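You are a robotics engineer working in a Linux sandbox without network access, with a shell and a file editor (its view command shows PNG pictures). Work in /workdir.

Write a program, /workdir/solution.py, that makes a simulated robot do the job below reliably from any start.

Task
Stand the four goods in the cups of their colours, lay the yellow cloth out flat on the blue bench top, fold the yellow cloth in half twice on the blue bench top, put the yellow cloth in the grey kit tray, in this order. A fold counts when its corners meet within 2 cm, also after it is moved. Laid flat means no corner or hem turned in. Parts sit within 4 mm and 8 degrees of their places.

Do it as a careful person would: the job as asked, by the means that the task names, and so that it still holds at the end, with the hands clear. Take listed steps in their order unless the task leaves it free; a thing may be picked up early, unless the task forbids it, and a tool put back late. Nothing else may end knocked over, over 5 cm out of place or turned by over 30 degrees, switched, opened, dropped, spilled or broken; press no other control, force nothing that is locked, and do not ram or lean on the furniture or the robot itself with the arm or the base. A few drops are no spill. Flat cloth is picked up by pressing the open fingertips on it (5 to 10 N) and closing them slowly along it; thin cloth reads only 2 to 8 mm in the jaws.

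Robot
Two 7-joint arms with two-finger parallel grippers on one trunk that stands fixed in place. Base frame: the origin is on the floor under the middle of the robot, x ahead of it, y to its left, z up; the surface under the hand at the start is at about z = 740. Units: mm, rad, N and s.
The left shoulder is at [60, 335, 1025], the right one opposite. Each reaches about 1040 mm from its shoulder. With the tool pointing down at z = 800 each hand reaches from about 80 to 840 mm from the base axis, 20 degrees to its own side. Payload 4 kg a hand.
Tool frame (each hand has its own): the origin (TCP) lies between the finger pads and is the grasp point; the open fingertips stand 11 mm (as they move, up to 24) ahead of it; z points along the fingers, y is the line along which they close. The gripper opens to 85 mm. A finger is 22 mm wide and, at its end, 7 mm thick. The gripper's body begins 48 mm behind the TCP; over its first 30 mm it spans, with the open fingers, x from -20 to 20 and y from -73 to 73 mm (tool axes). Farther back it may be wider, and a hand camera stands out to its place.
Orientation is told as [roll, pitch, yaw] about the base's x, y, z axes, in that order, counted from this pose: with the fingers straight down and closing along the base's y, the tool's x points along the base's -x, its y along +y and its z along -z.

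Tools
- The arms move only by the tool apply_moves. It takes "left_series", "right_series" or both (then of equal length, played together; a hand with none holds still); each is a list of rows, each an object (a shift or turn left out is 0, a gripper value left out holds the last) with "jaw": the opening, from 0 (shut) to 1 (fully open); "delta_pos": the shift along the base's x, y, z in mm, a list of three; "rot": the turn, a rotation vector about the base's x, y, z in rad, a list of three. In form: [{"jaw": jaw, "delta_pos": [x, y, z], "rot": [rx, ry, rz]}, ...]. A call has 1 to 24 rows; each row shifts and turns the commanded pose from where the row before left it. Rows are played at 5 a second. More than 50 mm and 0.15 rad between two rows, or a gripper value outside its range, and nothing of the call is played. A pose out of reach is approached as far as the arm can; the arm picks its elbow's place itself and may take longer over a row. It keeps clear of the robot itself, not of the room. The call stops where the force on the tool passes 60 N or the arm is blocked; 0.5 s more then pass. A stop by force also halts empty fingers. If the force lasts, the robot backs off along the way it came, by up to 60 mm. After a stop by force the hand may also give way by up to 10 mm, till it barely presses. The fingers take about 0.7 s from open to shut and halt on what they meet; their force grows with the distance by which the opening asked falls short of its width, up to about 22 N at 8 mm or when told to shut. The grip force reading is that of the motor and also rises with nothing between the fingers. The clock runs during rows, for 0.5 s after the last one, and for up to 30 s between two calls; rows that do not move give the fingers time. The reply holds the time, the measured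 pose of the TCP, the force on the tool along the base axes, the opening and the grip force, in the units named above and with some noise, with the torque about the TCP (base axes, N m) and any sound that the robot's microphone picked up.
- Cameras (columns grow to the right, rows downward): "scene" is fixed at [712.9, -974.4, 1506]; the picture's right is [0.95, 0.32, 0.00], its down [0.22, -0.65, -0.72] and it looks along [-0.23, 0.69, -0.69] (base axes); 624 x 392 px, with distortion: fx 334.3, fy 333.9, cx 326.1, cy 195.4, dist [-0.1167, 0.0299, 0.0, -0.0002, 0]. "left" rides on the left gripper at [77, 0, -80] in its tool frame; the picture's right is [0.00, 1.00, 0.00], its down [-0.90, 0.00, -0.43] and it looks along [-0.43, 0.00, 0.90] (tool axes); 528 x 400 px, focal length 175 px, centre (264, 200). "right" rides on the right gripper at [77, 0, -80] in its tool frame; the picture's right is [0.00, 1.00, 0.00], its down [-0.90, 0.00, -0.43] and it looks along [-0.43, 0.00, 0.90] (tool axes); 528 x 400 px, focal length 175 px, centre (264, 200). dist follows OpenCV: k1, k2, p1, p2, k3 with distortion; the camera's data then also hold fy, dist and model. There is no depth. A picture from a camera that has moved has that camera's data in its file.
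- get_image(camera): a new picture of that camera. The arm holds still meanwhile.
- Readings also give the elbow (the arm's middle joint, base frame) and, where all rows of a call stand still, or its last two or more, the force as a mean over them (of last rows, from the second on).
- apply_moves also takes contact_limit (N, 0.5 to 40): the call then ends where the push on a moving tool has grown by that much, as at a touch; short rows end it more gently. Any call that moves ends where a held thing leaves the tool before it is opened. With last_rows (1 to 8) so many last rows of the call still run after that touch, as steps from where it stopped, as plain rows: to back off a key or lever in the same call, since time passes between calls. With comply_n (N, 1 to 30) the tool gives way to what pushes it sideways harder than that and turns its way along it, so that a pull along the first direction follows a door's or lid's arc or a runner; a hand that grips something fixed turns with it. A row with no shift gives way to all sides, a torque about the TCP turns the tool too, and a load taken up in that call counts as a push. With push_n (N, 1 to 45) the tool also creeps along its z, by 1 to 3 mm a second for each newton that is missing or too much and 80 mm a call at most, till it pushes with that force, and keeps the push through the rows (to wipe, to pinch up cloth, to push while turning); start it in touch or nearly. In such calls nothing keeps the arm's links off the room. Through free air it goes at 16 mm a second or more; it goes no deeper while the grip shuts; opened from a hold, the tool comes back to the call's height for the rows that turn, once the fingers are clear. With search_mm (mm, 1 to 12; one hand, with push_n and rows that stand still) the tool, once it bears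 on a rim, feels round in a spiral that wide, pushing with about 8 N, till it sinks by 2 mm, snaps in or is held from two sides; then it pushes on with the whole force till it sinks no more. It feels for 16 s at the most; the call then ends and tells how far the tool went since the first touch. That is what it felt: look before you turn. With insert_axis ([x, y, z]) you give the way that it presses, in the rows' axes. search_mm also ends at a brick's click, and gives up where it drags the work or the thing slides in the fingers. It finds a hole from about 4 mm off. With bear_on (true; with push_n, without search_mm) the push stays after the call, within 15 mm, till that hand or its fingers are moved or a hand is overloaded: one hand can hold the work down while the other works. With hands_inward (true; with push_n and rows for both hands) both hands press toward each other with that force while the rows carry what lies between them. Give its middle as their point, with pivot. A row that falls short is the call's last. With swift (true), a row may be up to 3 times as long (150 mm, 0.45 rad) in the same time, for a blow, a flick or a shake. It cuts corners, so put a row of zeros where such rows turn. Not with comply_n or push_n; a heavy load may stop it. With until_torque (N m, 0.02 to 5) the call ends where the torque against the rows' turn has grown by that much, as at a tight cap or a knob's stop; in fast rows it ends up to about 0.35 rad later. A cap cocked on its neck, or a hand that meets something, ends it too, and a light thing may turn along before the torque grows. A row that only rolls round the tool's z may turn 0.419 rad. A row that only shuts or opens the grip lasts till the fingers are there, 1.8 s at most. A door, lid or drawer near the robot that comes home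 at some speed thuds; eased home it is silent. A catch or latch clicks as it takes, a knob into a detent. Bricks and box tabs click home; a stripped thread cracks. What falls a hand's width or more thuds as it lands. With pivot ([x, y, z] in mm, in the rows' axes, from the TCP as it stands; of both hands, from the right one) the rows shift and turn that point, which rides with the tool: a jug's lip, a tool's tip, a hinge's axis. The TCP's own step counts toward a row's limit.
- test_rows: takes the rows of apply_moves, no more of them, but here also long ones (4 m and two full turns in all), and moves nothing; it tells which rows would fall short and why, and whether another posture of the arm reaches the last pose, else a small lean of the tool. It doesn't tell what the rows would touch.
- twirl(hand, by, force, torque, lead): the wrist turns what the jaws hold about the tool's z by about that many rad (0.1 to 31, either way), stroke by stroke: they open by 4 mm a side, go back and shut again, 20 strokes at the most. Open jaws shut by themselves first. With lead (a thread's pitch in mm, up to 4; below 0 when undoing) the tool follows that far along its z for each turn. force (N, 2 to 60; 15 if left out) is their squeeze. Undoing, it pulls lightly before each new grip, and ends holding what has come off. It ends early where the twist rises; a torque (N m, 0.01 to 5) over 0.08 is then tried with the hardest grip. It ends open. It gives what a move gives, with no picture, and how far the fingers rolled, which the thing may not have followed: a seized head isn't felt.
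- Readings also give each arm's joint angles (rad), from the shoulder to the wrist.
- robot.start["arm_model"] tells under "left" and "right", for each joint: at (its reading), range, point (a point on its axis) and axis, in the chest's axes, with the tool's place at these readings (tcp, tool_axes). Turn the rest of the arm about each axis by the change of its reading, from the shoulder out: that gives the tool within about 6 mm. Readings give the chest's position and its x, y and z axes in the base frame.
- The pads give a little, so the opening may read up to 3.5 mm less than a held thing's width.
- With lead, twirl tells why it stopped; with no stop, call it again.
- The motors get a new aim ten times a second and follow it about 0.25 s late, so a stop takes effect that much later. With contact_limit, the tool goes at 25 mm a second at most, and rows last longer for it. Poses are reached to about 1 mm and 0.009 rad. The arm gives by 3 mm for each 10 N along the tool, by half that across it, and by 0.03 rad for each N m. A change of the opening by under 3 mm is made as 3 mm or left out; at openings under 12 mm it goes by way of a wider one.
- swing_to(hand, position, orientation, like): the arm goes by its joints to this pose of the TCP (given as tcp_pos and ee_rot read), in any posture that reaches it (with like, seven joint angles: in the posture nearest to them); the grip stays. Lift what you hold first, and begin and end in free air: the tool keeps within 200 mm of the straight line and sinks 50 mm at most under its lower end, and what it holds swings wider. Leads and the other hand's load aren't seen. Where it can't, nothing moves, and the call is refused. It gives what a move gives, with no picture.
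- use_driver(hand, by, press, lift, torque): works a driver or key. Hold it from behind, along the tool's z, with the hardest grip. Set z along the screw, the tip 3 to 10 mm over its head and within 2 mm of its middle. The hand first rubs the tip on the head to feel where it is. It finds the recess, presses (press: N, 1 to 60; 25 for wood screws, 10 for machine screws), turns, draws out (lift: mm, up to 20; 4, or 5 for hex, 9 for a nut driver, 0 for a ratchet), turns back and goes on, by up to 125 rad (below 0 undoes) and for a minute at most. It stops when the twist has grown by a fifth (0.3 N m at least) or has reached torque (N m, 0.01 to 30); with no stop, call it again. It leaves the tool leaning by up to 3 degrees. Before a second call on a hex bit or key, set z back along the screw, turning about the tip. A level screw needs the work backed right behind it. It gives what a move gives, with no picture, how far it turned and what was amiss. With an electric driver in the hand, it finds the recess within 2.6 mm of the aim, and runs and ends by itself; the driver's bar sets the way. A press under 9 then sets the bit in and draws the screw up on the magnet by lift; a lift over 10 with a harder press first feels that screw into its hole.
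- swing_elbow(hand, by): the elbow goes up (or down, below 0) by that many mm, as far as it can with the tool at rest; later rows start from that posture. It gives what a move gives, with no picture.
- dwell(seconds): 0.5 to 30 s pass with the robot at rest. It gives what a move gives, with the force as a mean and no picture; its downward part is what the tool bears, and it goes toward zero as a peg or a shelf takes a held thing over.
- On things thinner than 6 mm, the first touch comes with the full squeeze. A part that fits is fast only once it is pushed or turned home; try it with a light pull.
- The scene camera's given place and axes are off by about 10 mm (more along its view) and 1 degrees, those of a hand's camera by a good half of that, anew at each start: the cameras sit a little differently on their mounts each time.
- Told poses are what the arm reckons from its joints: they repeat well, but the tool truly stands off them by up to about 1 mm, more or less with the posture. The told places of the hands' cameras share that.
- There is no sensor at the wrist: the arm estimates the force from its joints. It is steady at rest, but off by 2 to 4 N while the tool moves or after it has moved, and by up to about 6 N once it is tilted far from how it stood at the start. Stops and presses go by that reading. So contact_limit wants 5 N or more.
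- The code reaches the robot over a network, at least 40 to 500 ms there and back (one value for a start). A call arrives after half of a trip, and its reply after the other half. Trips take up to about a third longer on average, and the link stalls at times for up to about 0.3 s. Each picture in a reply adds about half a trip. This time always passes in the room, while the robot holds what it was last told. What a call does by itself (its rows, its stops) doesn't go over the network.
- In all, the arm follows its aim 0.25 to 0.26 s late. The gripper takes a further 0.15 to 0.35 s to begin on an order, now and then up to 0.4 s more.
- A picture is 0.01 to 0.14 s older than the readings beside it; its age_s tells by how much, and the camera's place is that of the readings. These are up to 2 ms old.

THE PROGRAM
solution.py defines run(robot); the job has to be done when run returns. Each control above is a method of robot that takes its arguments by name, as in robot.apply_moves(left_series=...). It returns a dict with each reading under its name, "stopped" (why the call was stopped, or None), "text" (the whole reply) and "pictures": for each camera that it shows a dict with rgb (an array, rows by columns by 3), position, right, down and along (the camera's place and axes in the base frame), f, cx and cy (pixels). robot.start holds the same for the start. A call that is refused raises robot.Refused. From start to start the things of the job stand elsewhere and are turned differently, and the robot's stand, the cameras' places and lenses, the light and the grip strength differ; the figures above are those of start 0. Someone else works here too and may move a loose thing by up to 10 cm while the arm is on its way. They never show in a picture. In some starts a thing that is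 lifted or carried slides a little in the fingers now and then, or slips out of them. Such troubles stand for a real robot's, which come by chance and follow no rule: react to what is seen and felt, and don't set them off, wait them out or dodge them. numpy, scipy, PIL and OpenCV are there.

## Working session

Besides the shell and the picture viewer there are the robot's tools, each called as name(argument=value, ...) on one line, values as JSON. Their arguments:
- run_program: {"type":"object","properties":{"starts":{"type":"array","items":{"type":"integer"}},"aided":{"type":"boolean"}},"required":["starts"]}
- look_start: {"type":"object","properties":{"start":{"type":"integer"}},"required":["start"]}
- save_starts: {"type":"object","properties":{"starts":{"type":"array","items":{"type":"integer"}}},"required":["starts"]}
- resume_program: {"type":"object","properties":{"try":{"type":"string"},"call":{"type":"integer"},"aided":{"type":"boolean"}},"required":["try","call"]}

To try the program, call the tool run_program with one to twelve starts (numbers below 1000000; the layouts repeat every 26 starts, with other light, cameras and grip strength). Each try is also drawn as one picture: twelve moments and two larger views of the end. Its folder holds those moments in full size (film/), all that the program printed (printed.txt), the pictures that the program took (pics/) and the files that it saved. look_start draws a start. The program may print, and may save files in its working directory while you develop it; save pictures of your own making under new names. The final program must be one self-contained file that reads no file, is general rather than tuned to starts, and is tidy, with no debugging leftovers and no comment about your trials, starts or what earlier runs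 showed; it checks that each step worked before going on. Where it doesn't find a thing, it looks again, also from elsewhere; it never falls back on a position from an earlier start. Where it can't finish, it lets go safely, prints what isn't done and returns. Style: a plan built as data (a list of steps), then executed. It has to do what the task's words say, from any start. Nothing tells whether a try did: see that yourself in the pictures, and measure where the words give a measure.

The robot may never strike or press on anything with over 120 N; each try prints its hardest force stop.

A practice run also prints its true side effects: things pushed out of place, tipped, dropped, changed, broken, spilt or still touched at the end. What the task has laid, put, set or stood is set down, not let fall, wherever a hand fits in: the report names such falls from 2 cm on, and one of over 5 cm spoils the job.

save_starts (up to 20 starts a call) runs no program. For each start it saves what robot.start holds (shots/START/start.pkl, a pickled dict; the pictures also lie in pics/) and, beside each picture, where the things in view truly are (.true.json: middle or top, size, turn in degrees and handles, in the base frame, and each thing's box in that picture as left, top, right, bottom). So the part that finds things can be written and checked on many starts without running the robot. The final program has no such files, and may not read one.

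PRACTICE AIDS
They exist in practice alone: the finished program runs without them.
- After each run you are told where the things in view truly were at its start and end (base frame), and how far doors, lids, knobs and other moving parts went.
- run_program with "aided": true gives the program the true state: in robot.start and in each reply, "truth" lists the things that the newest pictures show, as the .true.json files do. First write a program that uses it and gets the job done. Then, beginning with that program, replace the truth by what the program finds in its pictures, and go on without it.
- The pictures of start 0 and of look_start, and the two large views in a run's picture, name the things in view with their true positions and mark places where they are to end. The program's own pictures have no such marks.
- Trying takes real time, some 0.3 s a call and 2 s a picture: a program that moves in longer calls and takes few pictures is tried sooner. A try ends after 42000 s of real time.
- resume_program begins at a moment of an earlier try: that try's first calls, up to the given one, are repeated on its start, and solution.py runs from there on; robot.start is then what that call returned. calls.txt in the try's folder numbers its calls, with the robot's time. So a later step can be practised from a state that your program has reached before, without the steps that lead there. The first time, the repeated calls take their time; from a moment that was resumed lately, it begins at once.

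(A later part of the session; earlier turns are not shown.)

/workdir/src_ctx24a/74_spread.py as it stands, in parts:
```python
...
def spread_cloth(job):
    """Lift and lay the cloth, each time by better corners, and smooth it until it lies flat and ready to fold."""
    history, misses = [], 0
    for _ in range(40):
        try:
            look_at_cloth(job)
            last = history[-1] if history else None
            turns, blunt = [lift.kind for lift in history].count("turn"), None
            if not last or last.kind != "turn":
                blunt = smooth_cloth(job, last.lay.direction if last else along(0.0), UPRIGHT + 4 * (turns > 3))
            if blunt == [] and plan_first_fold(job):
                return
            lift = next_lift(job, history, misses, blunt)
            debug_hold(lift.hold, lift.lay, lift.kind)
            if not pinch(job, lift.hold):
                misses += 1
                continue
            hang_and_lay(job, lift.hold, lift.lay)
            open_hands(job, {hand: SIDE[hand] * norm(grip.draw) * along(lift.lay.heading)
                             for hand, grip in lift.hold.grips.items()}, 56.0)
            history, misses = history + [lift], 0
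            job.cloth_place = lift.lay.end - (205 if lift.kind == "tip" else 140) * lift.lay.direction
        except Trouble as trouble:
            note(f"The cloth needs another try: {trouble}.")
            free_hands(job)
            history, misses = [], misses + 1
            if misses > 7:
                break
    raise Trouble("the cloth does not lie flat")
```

```bash
cd /workdir && for d in runs/098_start131 runs/098_start139 runs/099_start147 runs/099_start149 runs/099_start145 runs/099_start143 runs/098_start141 runs/098_start142 runs/097_start137; do echo "== $d"; awk '/## seen/{exit} {print}' $d/dbg.txt | grep -E "^    plan|^## The|^    slide|examined|aside" | awk '/slide/{s=$0; next} /^## The/{if (s) print s} {s=""; print}' | sed -E 's/; the commanded.*//; s/\(right hand\)//; s/needs another try//' | cut -c1-100; done
```

```text
== runs/098_start131
    plan orange [640.08 -73.88 740.  ] [0. 0. 1.] True 3.91 [640.08 -73.88 790.  ] [ 0.  0. -1.] -1.
    plan purple [ 642.94 -130.17  740.  ] [0. 0. 1.] True 5.60 [ 642.94 -130.17  794.  ] [ 0.  0. -1
    plan teal [ 861.67 -116.62  740.  ] [0. 0. 1.] True 2.10 [ 861.67 -116.62  802.  ] [ 0.37  0.53 
    plan red [538.73 -29.75 740.  ] [0. 0. 1.] True -3.18 [538.73 -29.75 790.  ] [ 0.3  -0.37 -0.88]
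## The air blower : stopped in row 3 : the held thing left the tool
    examined [ 652.58 -321.85  745.25] [ 0.   -0.04  1.  ]
    plan red [ 652.69 -323.04  744.  ] [0. 0. 1.] True -3.29 [ 652.69 -323.04  794.  ] [ 0.39 -0.28 
## The air blower : stopped in row 5 : the held thing left the tool
    examined [ 657.35 -325.62  745.25] [ 0.   -0.04  1.  ]
    plan red [ 657.42 -326.8   744.  ] [0. 0. 1.] True -3.31 [ 657.42 -326.8   794.  ] [ 0.39 -0.28 
## The air blower : stopped in row 7 : the held thing left the tool
    examined [ 651.12 -327.53  745.16] [ 0.   -0.04  1.  ]
    plan red [ 651.13 -328.75  744.  ] [0. 0. 1.] True -3.26 [ 651.13 -328.75  794.  ] [ 0.38 -0.29 
== runs/098_start139
    plan orange [536.35 -68.39 740.  ] [0. 0. 1.] True 3.91 [536.35 -68.39 790.  ] [ 0.  0. -1.] -0.
    plan purple [ 440.71 -122.35  740.  ] [0. 0. 1.] True 5.60 [ 440.71 -122.35  794.  ] [ 0.  0. -1
    plan teal [ 550.87 -169.2   740.  ] [0. 0. 1.] True 3.20 [ 550.87 -169.2   806.  ] [ 0.  0. -1.]
    plan red [ 751.9  -196.03  740.  ] [0. 0. 1.] True -3.15 [ 751.9  -196.03  790.  ] [ 0.04  0.48 
## The air blower : stopped in row 5 : the held thing left the tool
    examined [ 750.34 -193.78  740.85] [0.01 0.01 1.  ]
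    plan red [ 750.69 -193.49  740.  ] [0. 0. 1.] True -3.11 [ 750.69 -193.49  790.  ] [ 0.04  0.48 
## The air blower : stopped in row 13 : the held thing left the tool
    examined [ 688.98 -253.72  740.51] [-0.   -0.01  1.  ]
    plan red [ 688.92 -254.15  740.  ] [0. 0. 1.] True -3.11 [ 688.92 -254.15  790.  ] [-0.12  0.46 
== runs/099_start147
    plan orange [ 799.5  -160.52  740.  ] [0. 0. 1.] True 1.36 [ 799.5  -160.52  792.  ] [ 0.27 -0.1
    plan purple [ 595.64 -177.69  740.  ] [0. 0. 1.] True 5.60 [ 595.64 -177.69  794.  ] [ 0.  0. -1
    plan teal [ 417.43 -163.37  740.  ] [0. 0. 1.] True 3.20 [ 417.43 -163.37  806.  ] [ 0.  0. -1.]
    plan red [595.9  -71.99 740.  ] [0. 0. 1.] True -3.24 [595.9  -71.99 790.  ] [-0.26  0.4  -0.88]
## The air blower : stopped in row 10 : the held thing left the tool
    examined [ 642.44 -119.07  761.71] [ 0.47 -0.88 -0.01]
    plan red [ 642.44 -119.07  761.71] [ 0.47 -0.88 -0.01] False -26.05 [ 666.27 -164.02  771.85] [-
    plan red [ 644.88 -120.84  740.  ] [0. 0. 1.] True -3.21 [ 644.88 -120.84  790.  ] [-0.22  0.43 
== runs/099_start149
    plan orange [568.25 -20.55 740.  ] [0. 0. 1.] True 3.91 [568.25 -20.55 790.  ] [ 0.  0. -1.] -0.
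    examined [562.96 -12.57 742.27] [-0.    0.01  1.  ]
    plan orange [562.88 -12.44 740.  ] [0. 0. 1.] True 3.91 [562.88 -12.44 790.  ] [ 0.  0. -1.] -0.
    plan purple [652.93 -38.77 740.  ] [0. 0. 1.] True 5.60 [652.93 -38.77 794.  ] [ 0.  0. -1.] -0.
## The swab tube : stopped in row 3 : the held thing left the tool
    examined [ 621.87 -257.23  757.7 ] [-0.01 -1.    0.01]
    plan purple [ 621.87 -257.23  757.7 ] [-0.01 -1.    0.01] False -26.07 [ 621.45 -312.31  772.92]
    plan purple [607.1  -76.07 740.  ] [0. 0. 1.] True 5.60 [607.1  -76.07 794.  ] [ 0.  0. -1.] -1.
    plan teal [ 708.73 -114.11  740.  ] [0. 0. 1.] True 2.93 [ 708.73 -114.11  806.  ] [ 0.  0. -1.]
    plan red [ 534.13 -173.51  740.  ] [0. 0. 1.] True -3.40 [ 534.13 -173.51  790.  ] [-0.21  0.43 
== runs/099_start145
    plan orange [543.32 -51.13 740.  ] [0. 0. 1.] True 3.91 [543.32 -51.13 790.  ] [ 0.  0. -1.] -0.
    plan purple [ 430.74 -114.35  740.  ] [0. 0. 1.] True 5.60 [ 430.74 -114.35  794.  ] [ 0.  0. -1
    slide 20.00 0.00 0.26 0.03 30.40
## The swab tube : it slid in the fingers.
    aside [-40.  10.   0.]
    examined [ 559.5  -376.65  752.66] [-0.88  0.43  0.19]
    plan purple [ 559.5  -376.65  752.66] [-0.88  0.43  0.19] False -26.92 [ 515.5  -355.    776.02]
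    plan purple [ 548.55 -370.06  744.  ] [0. 0. 1.] True 2.60 [ 548.55 -370.06  798.  ] [ 0.  0. -1
    slide 34.00 0.00 0.61 0.06 27.60
## The swab tube : it slid in the fingers.
    aside [ 0. 10.  0.]
    examined [ 554.68 -378.75  753.43] [-0.89  0.41  0.2 ]
    plan purple [ 554.68 -378.75  753.43] [-0.89  0.41  0.2 ] False -30.04 [ 507.47 -356.86  782.19]
    plan purple [ 542.91 -372.66  744.  ] [0. 0. 1.] True 3.80 [ 542.91 -372.66  798.  ] [ 0.  0. -1
    plan teal [ 746.3  -191.82  740.  ] [0. 0. 1.] True 2.10 [ 746.3  -191.82  802.  ] [ 0.05  0.64 
    plan red [ 669.73 -112.96  740.  ] [0. 0. 1.] True -3.29 [ 669.73 -112.96  790.  ] [ 0.22 -0.43 
== runs/099_start143
    plan orange [ 529.52 -163.66  740.  ] [0. 0. 1.] True 3.91 [ 529.52 -163.66  790.  ] [ 0.  0. -1
    plan purple [ 616.44 -141.29  740.  ] [0. 0. 1.] True 5.60 [ 616.44 -141.29  794.  ] [ 0.  0. -1
    slide 28.00 0.00 0.66 0.05 28.40
## The swab tube : it slid in the fingers.
    aside [0. 0. 0.]
    examined [ 610.93 -205.81  738.15] [-0.01 -0.    1.  ]
    plan purple [ 610.42 -205.93  740.  ] [0. 0. 1.] True 5.60 [ 610.42 -205.93  794.  ] [ 0.  0. -1
    plan teal [ 686.23 -131.6   740.  ] [0. 0. 1.] True 3.20 [ 686.23 -131.6   806.  ] [ 0.  0. -1.]
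    plan red [ 426.67 -151.72  740.  ] [0. 0. 1.] True -3.08 [ 426.67 -151.72  790.  ] [-0.26  0.4  
== runs/098_start141
    plan orange [712.15  29.64 740.  ] [0. 0. 1.] True 1.49 [712.15  29.64 792.  ] [ 0.11  0.28 -0.9
    slide 0.00 -6.00 0.10 0.05 23.90
## The keyboard brush : it slid in the fingers.
    aside [-60.   0.   0.]
    examined [ 649.27 -266.99  742.21] [0.   0.02 1.  ]
    plan orange [ 649.35 -266.48  744.  ] [0. 0. 1.] True 3.91 [ 649.35 -266.48  794.  ] [ 0.  0. -1
    plan purple [563.55  38.28 740.  ] [0. 0. 1.] True 5.60 [563.55  38.28 794.  ] [ 0.  0. -1.] -0.
    plan teal [748.54 -88.6  740.  ] [0. 0. 1.] True 2.10 [748.54 -88.6  802.  ] [ 0.09  0.64 -0.76]
    plan red [ 869.67 -183.83  740.  ] [0. 0. 1.] True -2.94 [ 869.67 -183.83  790.  ] [ 0.46 -0.13 
== runs/098_start142
    plan orange [593.54 -30.02 740.  ] [0. 0. 1.] True 3.91 [593.54 -30.02 790.  ] [ 0.  0. -1.] -0.
    plan purple [395.51  -4.68 740.  ] [0. 0. 1.] True 5.60 [395.51  -4.68 794.  ] [ 0.  0. -1.] -0.
    slide 44.00 0.00 0.35 0.07 27.70
## The swab tube : it slid in the fingers.
    aside [ 0. 10.  0.]
    examined [424.76 -49.52 739.85] [-0. -0.  1.]
    plan purple [424.73 -49.56 740.  ] [0. 0. 1.] True 5.60 [424.73 -49.56 794.  ] [ 0.  0. -1.] -1.
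    plan teal [655.48 110.19 740.  ] [0. 0. 1.] True 2.10 [655.48 110.19 802.  ] [-0.1   0.64 -0.76]
    plan red [764.6  -56.65 740.  ] [0. 0. 1.] True -3.54 [764.6  -56.65 790.  ] [ 0.14  0.46 -0.88]
== runs/097_start137
    plan orange [562.45 117.35 740.  ] [0. 0. 1.] True 3.91 [562.45 117.35 790.  ] [ 0.  0. -1.] -0.
    plan purple [618.81  78.1  740.  ] [0. 0. 1.] True 4.10 [618.81  78.1  794.  ] [-0.1   0.28 -0.9
    plan teal [863.28 -46.47 740.  ] [0. 0. 1.] True 2.10 [863.28 -46.47 802.  ] [ 0.43  0.48 -0.76]
## The spray bottle : stopped in row 3 : the held thing left the tool
    examined [ 718.41 -103.17  765.53] [ 0.06 -0.65  0.76]
    plan teal [ 718.41 -103.17  765.53] [ 0.06 -0.65  0.76] False -26.30 [ 720.83 -129.18  812.09] [
    plan teal [585.86  16.65 740.  ] [0. 0. 1.] True 2.10 [585.86  16.65 802.  ] [-0.42  0.49 -0.76]
## The spray bottle : stopped in row 4 : the held thing left the tool
    aside [  0. -10.   0.]
    examined [ 642.27 -131.8   744.5 ] [-0.01  0.01  1.  ]
    plan teal [ 641.77 -131.45  744.  ] [0. 0. 1.] True 2.10 [ 641.77 -131.45  806.  ] [ 0.33  0.55 
    slide 0.00 -6.00 0.22 0.08 32.00
## The spray bottle : it slid in the fingers.
    aside [  0. -10.   0.]
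    examined [ 642.55 -127.08  744.16] [-0.01  0.01  1.  ]
    plan teal [ 642.08 -126.71  744.  ] [0. 0. 1.] True 2.10 [ 642.08 -126.71  806.  ] [-0.29  0.58 
    slide 0.00 -6.00 0.17 0.08 32.80
## The spray bottle : it slid in the fingers.
    aside [ 0. 60.  0.]
    examined [711.34 -56.08 740.  ] [-0.02 -0.    1.  ]
    plan teal [710.58 -56.23 740.  ] [0. 0. 1.] True 2.10 [710.58 -56.23 802.  ] [-0.08  0.64 -0.76]
    slide 0.00 6.00 0.14 0.09 31.60
## The spray bottle : it slid in the fingers.
    aside [-30. -30.   0.]
    examined [ 647.3  -119.52  745.09] [-0.01  0.02  1.  ]
    plan teal [ 647.01 -118.91  744.  ] [0. 0. 1.] True 1.95 [ 647.01 -118.91  806.  ] [-0.29  0.57 
    slide 0.00 -6.00 0.09 0.08 32.80
## The spray bottle : it slid in the fingers.
    aside [-40. -10.   0.]
    examined [ 647.66 -126.66  744.79] [-0.01  0.01  1.  ]
    plan teal [ 647.32 -126.09  744.  ] [0. 0. 1.] True 2.10 [ 647.32 -126.09  806.  ] [ 0.43  0.48 
    slide 0.00 -6.00 0.11 0.07 32.80
## The spray bottle : it slid in the fingers.
    aside [  0. -10.   0.]
    examined [ 641.04 -123.59  744.81] [-0.01  0.01  1.  ]
    plan teal [ 640.68 -123.15  744.  ] [0. 0. 1.] True 2.10 [ 640.68 -123.15  806.  ] [-0.29  0.57 
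    slide 0.00 -6.00 0.10 0.07 32.00
## The spray bottle : it slid in the fingers.
    aside [  0. -10.   0.]
    examined [ 642.76 -127.73  745.12] [-0.01  0.01  1.  ]
    plan teal [ 642.47 -127.37  744.  ] [0. 0. 1.] True 2.10 [ 642.47 -127.37  806.  ] [-0.29  0.58 
    slide 0.00 0.00 1.00 1.00 19.20
## The spray bottle : it slid in the fingers.
    aside [-40. -10.   0.]
    examined [ 649.16 -123.07  744.71] [-0.01  0.02  1.  ]
    plan teal [ 648.85 -122.28  744.  ] [0. 0. 1.] True 2.10 [ 648.85 -122.28  806.  ] [-0.29  0.58 
    slide 0.00 -6.00 0.07 0.06 32.50
## The spray bottle : it slid in the fingers.
    aside [-20. -10.   0.]
    examined [ 664.08 -127.59  744.58] [-0.01  0.02  1.  ]
    plan teal [ 663.81 -126.79  744.  ] [0. 0. 1.] True 2.10 [ 663.81 -126.79  806.  ] [ 0.44  0.47 
    slide 0.00 -6.00 0.09 0.07 32.80
## The spray bottle : it slid in the fingers.
    aside [  0. -10.   0.]
    examined [ 661.45 -126.86  744.51] [-0.01  0.01  1.  ]
```

```bash
cd /workdir && wc -l src/*.py && cat src/76_fold.py
```

```text
    74 src/10_head.py
   221 src/20_arms.py
   124 src/30_views.py
   186 src/40_scene.py
   168 src/45_goods_seen.py
   203 src/50_job.py
   106 src/60_goods.py
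   166 src/62_goods_plan.py
   229 src/64_goods_move.py
   143 src/70_cloth_seen.py
   293 src/72_cloth_hands.py
   157 src/73_smooth.py
   191 src/74_spread.py
   352 src/76_fold.py
    49 src/90_plan.py
  2662 total
# ---------------------------------------------------------------- folding the cloth and stowing it

PLEAT = 19.0    # height of the pleat by which the cloth is lifted for the first fold
# All layers of the folded cloth are taken by their faces, at a corner that sticks out over the bench's near edge.
OVERHANG = {CLOTH: 19.0, CLOTH / 2: 23.0}    # by the length of the cloth; much farther and the corner droops
FEED = 19.0     # it is slid on by this much once a finger lies under it
SKEW = -0.38    # the cloth is turned by this much, so that its other near corner stays on the bench
SLOPE = 0.9        # the right hand lies this far over, with its fingers pointing left
SLOPING_PLACE = np.array([470.0, -330.0])    # here it can be laid over and set upright without its wrist passing straight
# The way of the hands in the second fold: share of the distance, height, share of the half turn, slack between them.
ARCH = [(0.03, 22, 0.03, 3), (0.15, 65, 0.2, 8), (0.33, 102, 0.38, 12), (0.5, 115, 0.52, 12),
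        (0.68, 102, 0.66, 12), (0.84, 68, 0.82, 8), (0.95, 32, 0.97, 1), (1.0, 14, 1.0, -3)]
# Their way up from the bench and down into the tray: likewise, but with the distance ahead of where they start or end.
# The halves of the hanging cloth gape; drawing it in over the tray's rim closes them.
ASCENT = [(9, 22, 0.03, 3), (47, 70, 0.2, 8), (95, 120, 0.42, 10), (130, 200, 0.58, 8)]
DESCENT = [(-110, 200, 0.58, 8), (-235, 196, 0.58, 8), (-235, 165, 0.58, 8), (-190, 148, 0.6, 8), (-140, 120, 0.62, 8),
           (-90, 90, 0.66, 8), (-45, 56, 0.7, 6), (-12, 28, 0.76, 1), (0, 14, 0.8, -3)]
# The tries at pinching the crease: how far from its end, how deep, and with how many newtons.
SCOOPS = [(19.0, 27.0, 12.0), (21.0, 32.0, 15.0), (23.0, 38.0, 18.0)]


class Sheet(namedtuple("Sheet", "near_open far_open far_crease near_crease")):
    """The corners of folded cloth that lies with its last crease on the left."""

    @classmethod
    def seen(cls, job):
        side, axis = job.crease, -across(job.crease)
        tips = [job.cloth.tips[job.cloth.corner_toward(a * axis + b * side)] for a, b in ((1, -1), (1, 1), (-1, 1))]
        return cls(job.cloth.points[np.argmin(job.cloth.points @ (axis + side))], *tips)

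    @classmethod
    def planned(cls, job, y, length):
        corner, axis = np.array([job.bench.near - OVERHANG[length], y]), along(SKEW)
        return cls(*(corner + a * length * axis + b * CLOTH / 2 * across(axis) for a, b in ((0, 0), (1, 0), (1, 1), (0, 1))))

    @property
    def axis(self):
        return unit(self.far_open + self.far_crease - self.near_open - self.near_crease)

    def fed(self, distance):
        return Sheet(*(np.array(self) - distance * self.axis))

    @property
    def middle(self):
        return np.mean(self, 0)

    def bite(self, bench):
        """Where the tip of the finger under the overhanging corner belongs."""
        x = bench.near - 15
        return np.array([x, self.near_open[1] + (x - self.near_open[0]) * np.tan(heading(self.axis)) + (20 if norm(self.far_open - self.near_open) > 0.75 * CLOTH else 24)])

    def crease_grip(self, inset, depth, outline=None):
        """The grip in which one finger stands on the cloth while the other sweeps the crease up against it, and its pose.
        That finger holds the better the less the hand leans."""
        side, point, opening = across(self.axis), self.near_crease + inset * self.axis, depth + 13
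< truncated lines 133-157 >
..., int(abs(sides[0, 1]) > abs(sides[1, 1])), 0.5, 12.0, 2 * PLEAT)
    hold, lay, comfort = best_hold(job, grips, lambda _: plan_drags(job, CLOTH, CLOTH / 2 - PLEAT + 15, [15]))
    return Lift("fold", hold, lay) if comfort >= 0 else None


def fold_once(job):
    """Lift the cloth so that it hangs in two equal halves, lay it down like that, and check its new size."""
    lift = is_square(job.cloth) and plan_first_fold(job)
    if not lift:
        raise Spoilt("the cloth does not lie ready")
    _, hold, lay = lift
    debug_hold(hold, lay)
    if not pinch(job, hold, 9.0 + 4 * job.missed_folds):
        job.missed_folds += 1
        raise Spoilt("the fingers missed the cloth")
    hold = Hold({hand: grip._replace(xy=job.arms.tip(hand)[:2]) for hand, grip in hold.grips.items()})
    hang_and_lay(job, hold, lay)
    open_hands(job, dict.fromkeys(HANDS, 28 * lay.direction), 50.0)
    job.go({hand: Pose(job.arms.pos(hand) + at(SIDE[hand] * 50 * along(lay.heading), 50.0)) for hand in HANDS})
    job.cloth_place, job.crease = lay.end - 55 * lay.direction, lay.direction
    look_at_cloth(job, "folded")
    check_folds(job.cloth, CLOTH)


def slide_path(job, grips, goal, angle):
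    """The poses of hands that press on the cloth while its middle goes to the goal and it turns by the angle."""
    middle = job.cloth.middle
    return [{hand: reaching(hand, at(middle + share * (goal - middle) + turned(grip.xy - middle, share * angle), BENCH_Z + 7),
                            grip.yaw + share * angle, grip.opening, level=True) for hand, grip in grips.items()}
            for share in np.linspace(0, 1, 2 + int(abs(angle) / 0.27))]


def plan_slide(job, goals, angle):
    """The goal, preferably the first, and the path that suit the arms best. Long cloth buckles if one hand turns it
    or pushes much of it ahead, so it is turned by two hands and slid by its leading part."""
    def comfort(option):
        goal, path = option
        corners = goal + turned(job.cloth.frame - middle, angle)
        limits = [60.0 + 10 * ("left" in path[0]), 3 * clearance(job, [*path[0].values(), *path[-1].values()]),
                  3 * cloth_room(job, corners + [60, 0]).min() + 80]
        limits += [roll_room(hand, [poses[hand] for poses in path]) for hand in path[0]]
        limits += [2 * arm_gap(poses) for poses in path if len(poses) == 2]
        return min(limits) - 200 * max(slant(pose) for poses in path for pose in poses.values()) - 0.05 * norm(goal - goals[0])

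    middle, axis, long = job.cloth.middle, across(job.crease), job.cloth.spread > 0.37
    if long and angle:
        spots = [dict(zip(HANDS, (middle + reach * axis, middle - reach * axis))) for reach in (102, -102)]
    else:
        spots = [{hand: middle + long * 40 * (unit(goals[0] - middle) @ axis) ** 3 * axis} for hand in HANDS]
    holds = [{hand: Grip(xy, heading(job.crease) + flip, 76.0) for (hand, xy), flip in zip(spot.items(), flips)}
             for spot in spots for flips in itertools.product((0, np.pi), repeat=len(spot))]
    return max(((goal, slide_path(job, grips, goal, angle)) for goal in goals for grips in holds), key=comfort)


def press_along(job, path):
    """Press the open fingertips on the cloth just below them, and slide it along the path."""
    push = push_reading(job, path[0], 6.0)
    job.go({**dict.fromkeys(path[0], Pose()), "rows": 8}, push_n=push)
    sunk = {hand: (job.arms.tip(hand)[2] - BENCH_Z - 7) * UP for hand in path[0]}
    job.go(*({**{hand: Pose(pose.pos + sunk[hand], pose.rot) for hand, pose in poses.items()}, "step": 15, "rows": 3}
             for poses in path[1:]), {}, push_n=push)
    job.draw_back({hand: Pose(job.arms.pos(hand) + 60 * UP) for hand in path[0]})


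def slide_cloth(job, goals, angle):
    """Slide the folded cloth, as it is, to one of the goals, turning it by the angle."""
    job.cloth_place, path = plan_slide(job, goals, angle)
    approach(job, path[0], path[-1])
    press_along(job, path)
    look_at_cloth(job, "turned")
    job.crease = job.cloth.side_point(job.cloth.side_toward(-turned(job.crease, 0.9 * angle)))[1]


def present_corner(job, length):
    """Slide the cloth until its open corner overhangs the bench's edge, at the place that suits the arms best.
    Returns its corners and how far it remains to be fed."""
    goal = max((Sheet.planned(job, y, length) for y in np.arange(0.0, 270, 10)), key=lambda sheet: edge_comfort(job, sheet))
    for _ in range(6):
        check_folds(job.cloth, length, 10.0)
        sheet = Sheet.seen(job)
        angle, shift = wrap(SKEW - heading(sheet.axis)), goal.near_open - sheet.near_open
        debug("present", angle, shift, edge_comfort(job, goal))
        if abs(angle) > 0.12:
            places = [goal.middle + [x, y] for x in (25, 75, 125) for y in (0, -40)]
            slide_cloth(job, places, np.clip(angle - 0.02, -1.9, 1.9))
        elif not -6 < shift[0] < 11 or abs(shift[1]) > 15:
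            slide_cloth(job, [job.cloth.middle + shift + 3 * unit(shift)], 0.0)
        else:
            return sheet, FEED - shift[0]
    raise Trouble("the cloth could not be slid to the bench's edge")


def glance(job, sheet):
    """Trace the cloth again while the right hand stays at its corner."""
    job.go({"left": overhead(sheet.middle, 440)}, {})
    job.cloth = trace_cloth(job.look("left"))[0] or job.cloth


def feed_corner(job, sheet, distance):
    """Slide the cloth farther out over the edge with the left hand. Returns its corners; the far ones show how far it went."""
    for _ in range(3):
        spot = sheet.near_open + 100 * sheet.axis + 100 * across(sheet.axis)
        path = [{"left": reaching("left", at(spot - way * sheet.axis, BENCH_Z + 7), heading(sheet.axis) + np.pi, 76.0, level=True)}
                for way in (0, distance + 3)]
        job.go(hovering(path[0]))
        lower_hands(job, path[0])
        press_along(job, path)
        glance(job, sheet)
        seen = Sheet.seen(job)
        way = (sheet.far_open - seen.far_open) @ sheet.axis
        debug("fed", distance, way, seen.near_open - sheet.fed(way).near_open)
        sheet, distance = seen._replace(near_open=sheet.fed(way).near_open), distance - way
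        if distance < 6:
            break
    return sheet


def take_corner(job, sheet, feed, thickness):
    """Pass the right hand's lower finger under the overhanging corner from the side, feed the cloth out over it and shut
    the fingers, whose opening tells whether they hold all layers. Returns where the cloth's corners were last."""
    def pose(x, y, z, jaw=66.0):
        return aslant(at(bite + [x, y], BENCH_Z + z), jaw)

    bite = sheet.bite(job.bench)
    job.shift(PARKED)
    high = above(pose(-7, -58, 30))
    job.go(*job.travel("right", high._replace(pos=at(SLOPING_PLACE, high.pos[2]))),
           {"right": Pose(np.maximum(high.pos, [420, -np.inf, 0]))}, {"right": high})
    way = [(-7, -58, 30, 48), (-7, -58, -26, 15), (-7, -3, -26, 12), (-5, -1, -17, 10), (0, 0, -15, 10)]
    job.go(*({"right": pose(x, y, z), "step": step} for x, y, z, step in way))
    debug_look(job, "", "under")
    sheet = feed_corner(job, sheet, feed)
    debug_look(job, "right", "fed")
    job.go(*({"right": pose(0, 0, 3, jaw), "step": 10} for jaw in np.linspace(66.0, 0.0, 6)), {"rows": 4})
    debug_look(job, "right", "taken")
    if not thickness < job.arms.opening("right") < 18:
        slip_out(job, ["right"])
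        raise Trouble("the fingers missed the corner")
    return sheet


def take_crease(job, sheet):
    """Pinch the near end of the cloth's crease with the left hand. Returns where the fingertips of both hands are then."""
    for inset, depth, push in SCOOPS:
        grip, pose = sheet.crease_grip(inset, depth, job.cloth)
        job.go(hovering({"left": pose}))
        lower_hands(job, {"left": pose})
        if gather(job, {"left": grip}, push):
            debug_look(job, "left", "pinched")
            return np.array([job.arms.tip(hand)[:2] for hand in HANDS])
        glance(job, sheet)
    slip_out(job, ["right"])
    raise Trouble("the fingers missed the crease")


def slip_out(job, hands=HANDS):
    """Open sloping hands a little, without moving their lower fingers, and draw these out from under the cloth."""
    here = {hand: job.pose(hand) for hand in hands}
    loose = {hand: Pose(pos + 7 * rot[:, 1] * np.sign(rot[2, 1]), rot, jaw + 14) for hand, (pos, rot, jaw) in here.items()}
    out = {hand: pos - 42 * unit(rot[:, 2] + 0.15 * UP) for hand, (pos, rot, _) in loose.items()}
    debug_look(job, "right left", "down")
    job.go(loose, {"rows": 3})
    job.draw_back({**{hand: Pose(out[hand]) for hand in hands}, "step": 10})
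    debug_look(job, "right", "out")
    job.draw_back({hand: Pose(out[hand] + 60 * UP) for hand in hands})
    debug_look(job, "right", "up")
    job.go({hand: job.rise(hand)[hand] for hand in hands})


def carrying(tips, height, rolled, slack, skew, bearing, slopes):
    """The leg to where the hands hold the near corners at these tips, rolled over by a share of half a turn and leaning
    outward by their slopes. The cloth pointed along the skew when they took it, and now points along the bearing."""
    side, veer = across(along(bearing)), bearing - skew + rolled * max(2 * skew, -0.6)
    left, right = at(tips + np.outer([-slack / 2, slack / 2], side), height)
    return {"left": reaching("left", left + 4 * UP, bearing + (1 + 0.9 * rolled) * np.pi, 0.0, -slopes[0] * side),
            "right": reaching("right", right, (1 - rolled) * np.pi + veer, 0.0, slopes[1] * across(along(veer))), "step": 20}


def carry_corners(job, legs):
    job.go(*legs, {})
    if len(holding(job)) < 2:
        raise Spoilt("the cloth slipped out of the fingers")


def arch_legs(sheet, starts):
    """The legs on which the hands take the near corners from these places over to the far ones, turning them upside down.
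    The cloth lands somewhat toward its open side, which they allow for."""
    skew = heading(sheet.axis)
    edges = ((sheet.near_crease, sheet.far_crease), (sheet.near_open, sheet.far_open))
    trips = np.array([((near + far - 2 * start) @ unit(far - near) + VAR["trip"]) * unit(far - near) + VAR["bias"] * across(sheet.axis)
                      for start, (near, far) in zip(starts, edges)])
    return [carrying(starts + share * trips, BENCH_Z + height, rolled, slack, skew, skew,
                     (np.interp(share, (0, 0.33, 0.68, 0.95), (0, 0.45, 0.45, 0.7)), SLOPE))
            for share, height, rolled, slack in ARCH]


def edge_comfort(job, sheet):
    """How well the hands can take the near corners of cloth that lies like this, and turn them over. The left one
    pinches best when it stands upright; of good places, those nearer to the tray are better."""
    grip, pinching = sheet.fed(FEED).crease_grip(*SCOOPS[0][:2])
    under = [aslant(at(sheet.bite(job.bench) + [-12, y], BENCH_Z), 50.0) for y in (-55, 0)]
    legs = arch_legs(sheet.fed(FEED), np.array([grip.xy + grip.draw, sheet.bite(job.bench)]))
    taking = min(15.0, 3 * cloth_room(job, np.array(sheet) + [70, 0]).min(), 3 * clearance(job, under),
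                 *(ease("right", pose.pos, pose.rot) for pose in under))
    turning = min(3 * clearance(job, [leg[hand] for leg in legs for hand in HANDS]),
                  *(ease(hand, leg[hand].pos, leg[hand].rot) + 30 for leg in legs for hand in HANDS))
    return min(taking - 0.02 * sheet.near_open[1], turning) - 60 * slant(pinching)


def fold_again(job):
    """Take both near corners, carry them over and lay them on the far ones."""
    sheet = take_corner(job, *present_corner(job, CLOTH), 1.9)
    carry_corners(job, arch_legs(sheet, take_crease(job, sheet)))
    slip_out(job)
    job.go({"right": Pose(at(SLOPING_PLACE, job.arms.pos("right")[2]))})
    job.cloth_place, job.crease = sheet.middle + CLOTH / 4 * sheet.axis, -sheet.axis
    look_at_cloth(job, "folded")
    check_folds(job.cloth, CLOTH / 2)


def plan_stow(job, sheet, starts):
    """The legs on which the hands lift the folded cloth by its near corners, and those on which they lay it in the tray.
    There they lean outward as far as the tray and the goods leave room, so that the corners they hold come down flat."""
    def descent(aside, slopes):
        ends = job.tray.point(CLOTH_BAY, 0) + turned(turned(starts - sheet.middle, -skew) * [-1, 1] + [0, aside], bearing)
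        return [carrying(ends + ahead * along(bearing), TRAY_FLOOR_Z + height, rolled, slack, skew, bearing,
                         (slopes[0], np.interp(height, (28, 190), (slopes[1], SLOPE)))) for ahead, height, rolled, slack in DESCENT]

    def merit(option):
        aside, slopes = option
        legs = descent(aside, slopes)
        room = clearance(job, [leg[hand]._replace(jaw=10.0) for leg in legs for hand in HANDS])
        eases = [ease(hand, leg[hand].pos, leg[hand].rot) for leg in legs for hand in HANDS]
        eases += [200 * (posture(hand, leg[hand].pos, leg[hand].rot).bend - 0.55) for leg in legs for hand in HANDS]
        eases += [roll_room(hand, [leg[hand] for leg in ascent + legs]) for hand in HANDS]
        gap = arm_gap({hand: legs[-1][hand] for hand in HANDS})
        return min(0.0, 3 * room + 10, 2 * gap - 50, *eases) + 10 * slopes[0] + 20 * slopes[1] - 0.3 * abs(aside)

    skew, bearing = heading(sheet.axis), wrap(4 * job.tray.yaw) / 4
    ascent = [carrying(starts + ahead * sheet.axis, BENCH_Z + height, rolled, slack, skew, skew, (0.6 * rolled, SLOPE))
              for ahead, height, rolled, slack in ASCENT]
    aside, slopes = max(itertools.product((0, 12, -12), itertools.product((0.55, 0.3, 0.1), repeat=2)), key=merit)
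    debug("stow", aside, slopes, merit((aside, slopes)))
    return ascent, descent(aside, slopes)


def carry_to_tray(job):
    """Take the folded cloth by its near corners, lift it and lay it in the tray's bay."""
    sheet, feed = present_corner(job, CLOTH / 2)
    job.shift(PARKED)
    find_tray(job)
    sheet = take_corner(job, sheet, feed, 3.1)
    ascent, descent = plan_stow(job, sheet, take_crease(job, sheet))
    carry_corners(job, ascent)
    debug_look(job, "right left", "hanging")
    job.cloth_place = job.tray.point(CLOTH_BAY, 0)
    carry_corners(job, descent[:2] + [{"rows": 3}])
    debug_look(job, "right", "over")
    carry_corners(job, descent[2:])
    slip_out(job)
    job.go({"left": PARKED["left"]})


def stow_cloth(job):
    """Put the folded cloth in the tray, and check that all of it lies there, still folded."""
    if job.tray.distance(job.cloth.middle) > 0:
        carry_to_tray(job)
    bay = job.tray.point(CLOTH_BAY, 0)
    outline, _ = trace_cloth(job.look_from("right", viewpoint("right", bay, 930.0, facing("right", bay, 2.9))), TRAY_FLOOR_Z + 5)
    debug_tell(job, "stowed", outline)
    if not outline or job.tray.distance(outline.points).max() > 0:
        raise Spoilt("the cloth is not all in the tray")
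    check_folds(outline, CLOTH / 2)
```

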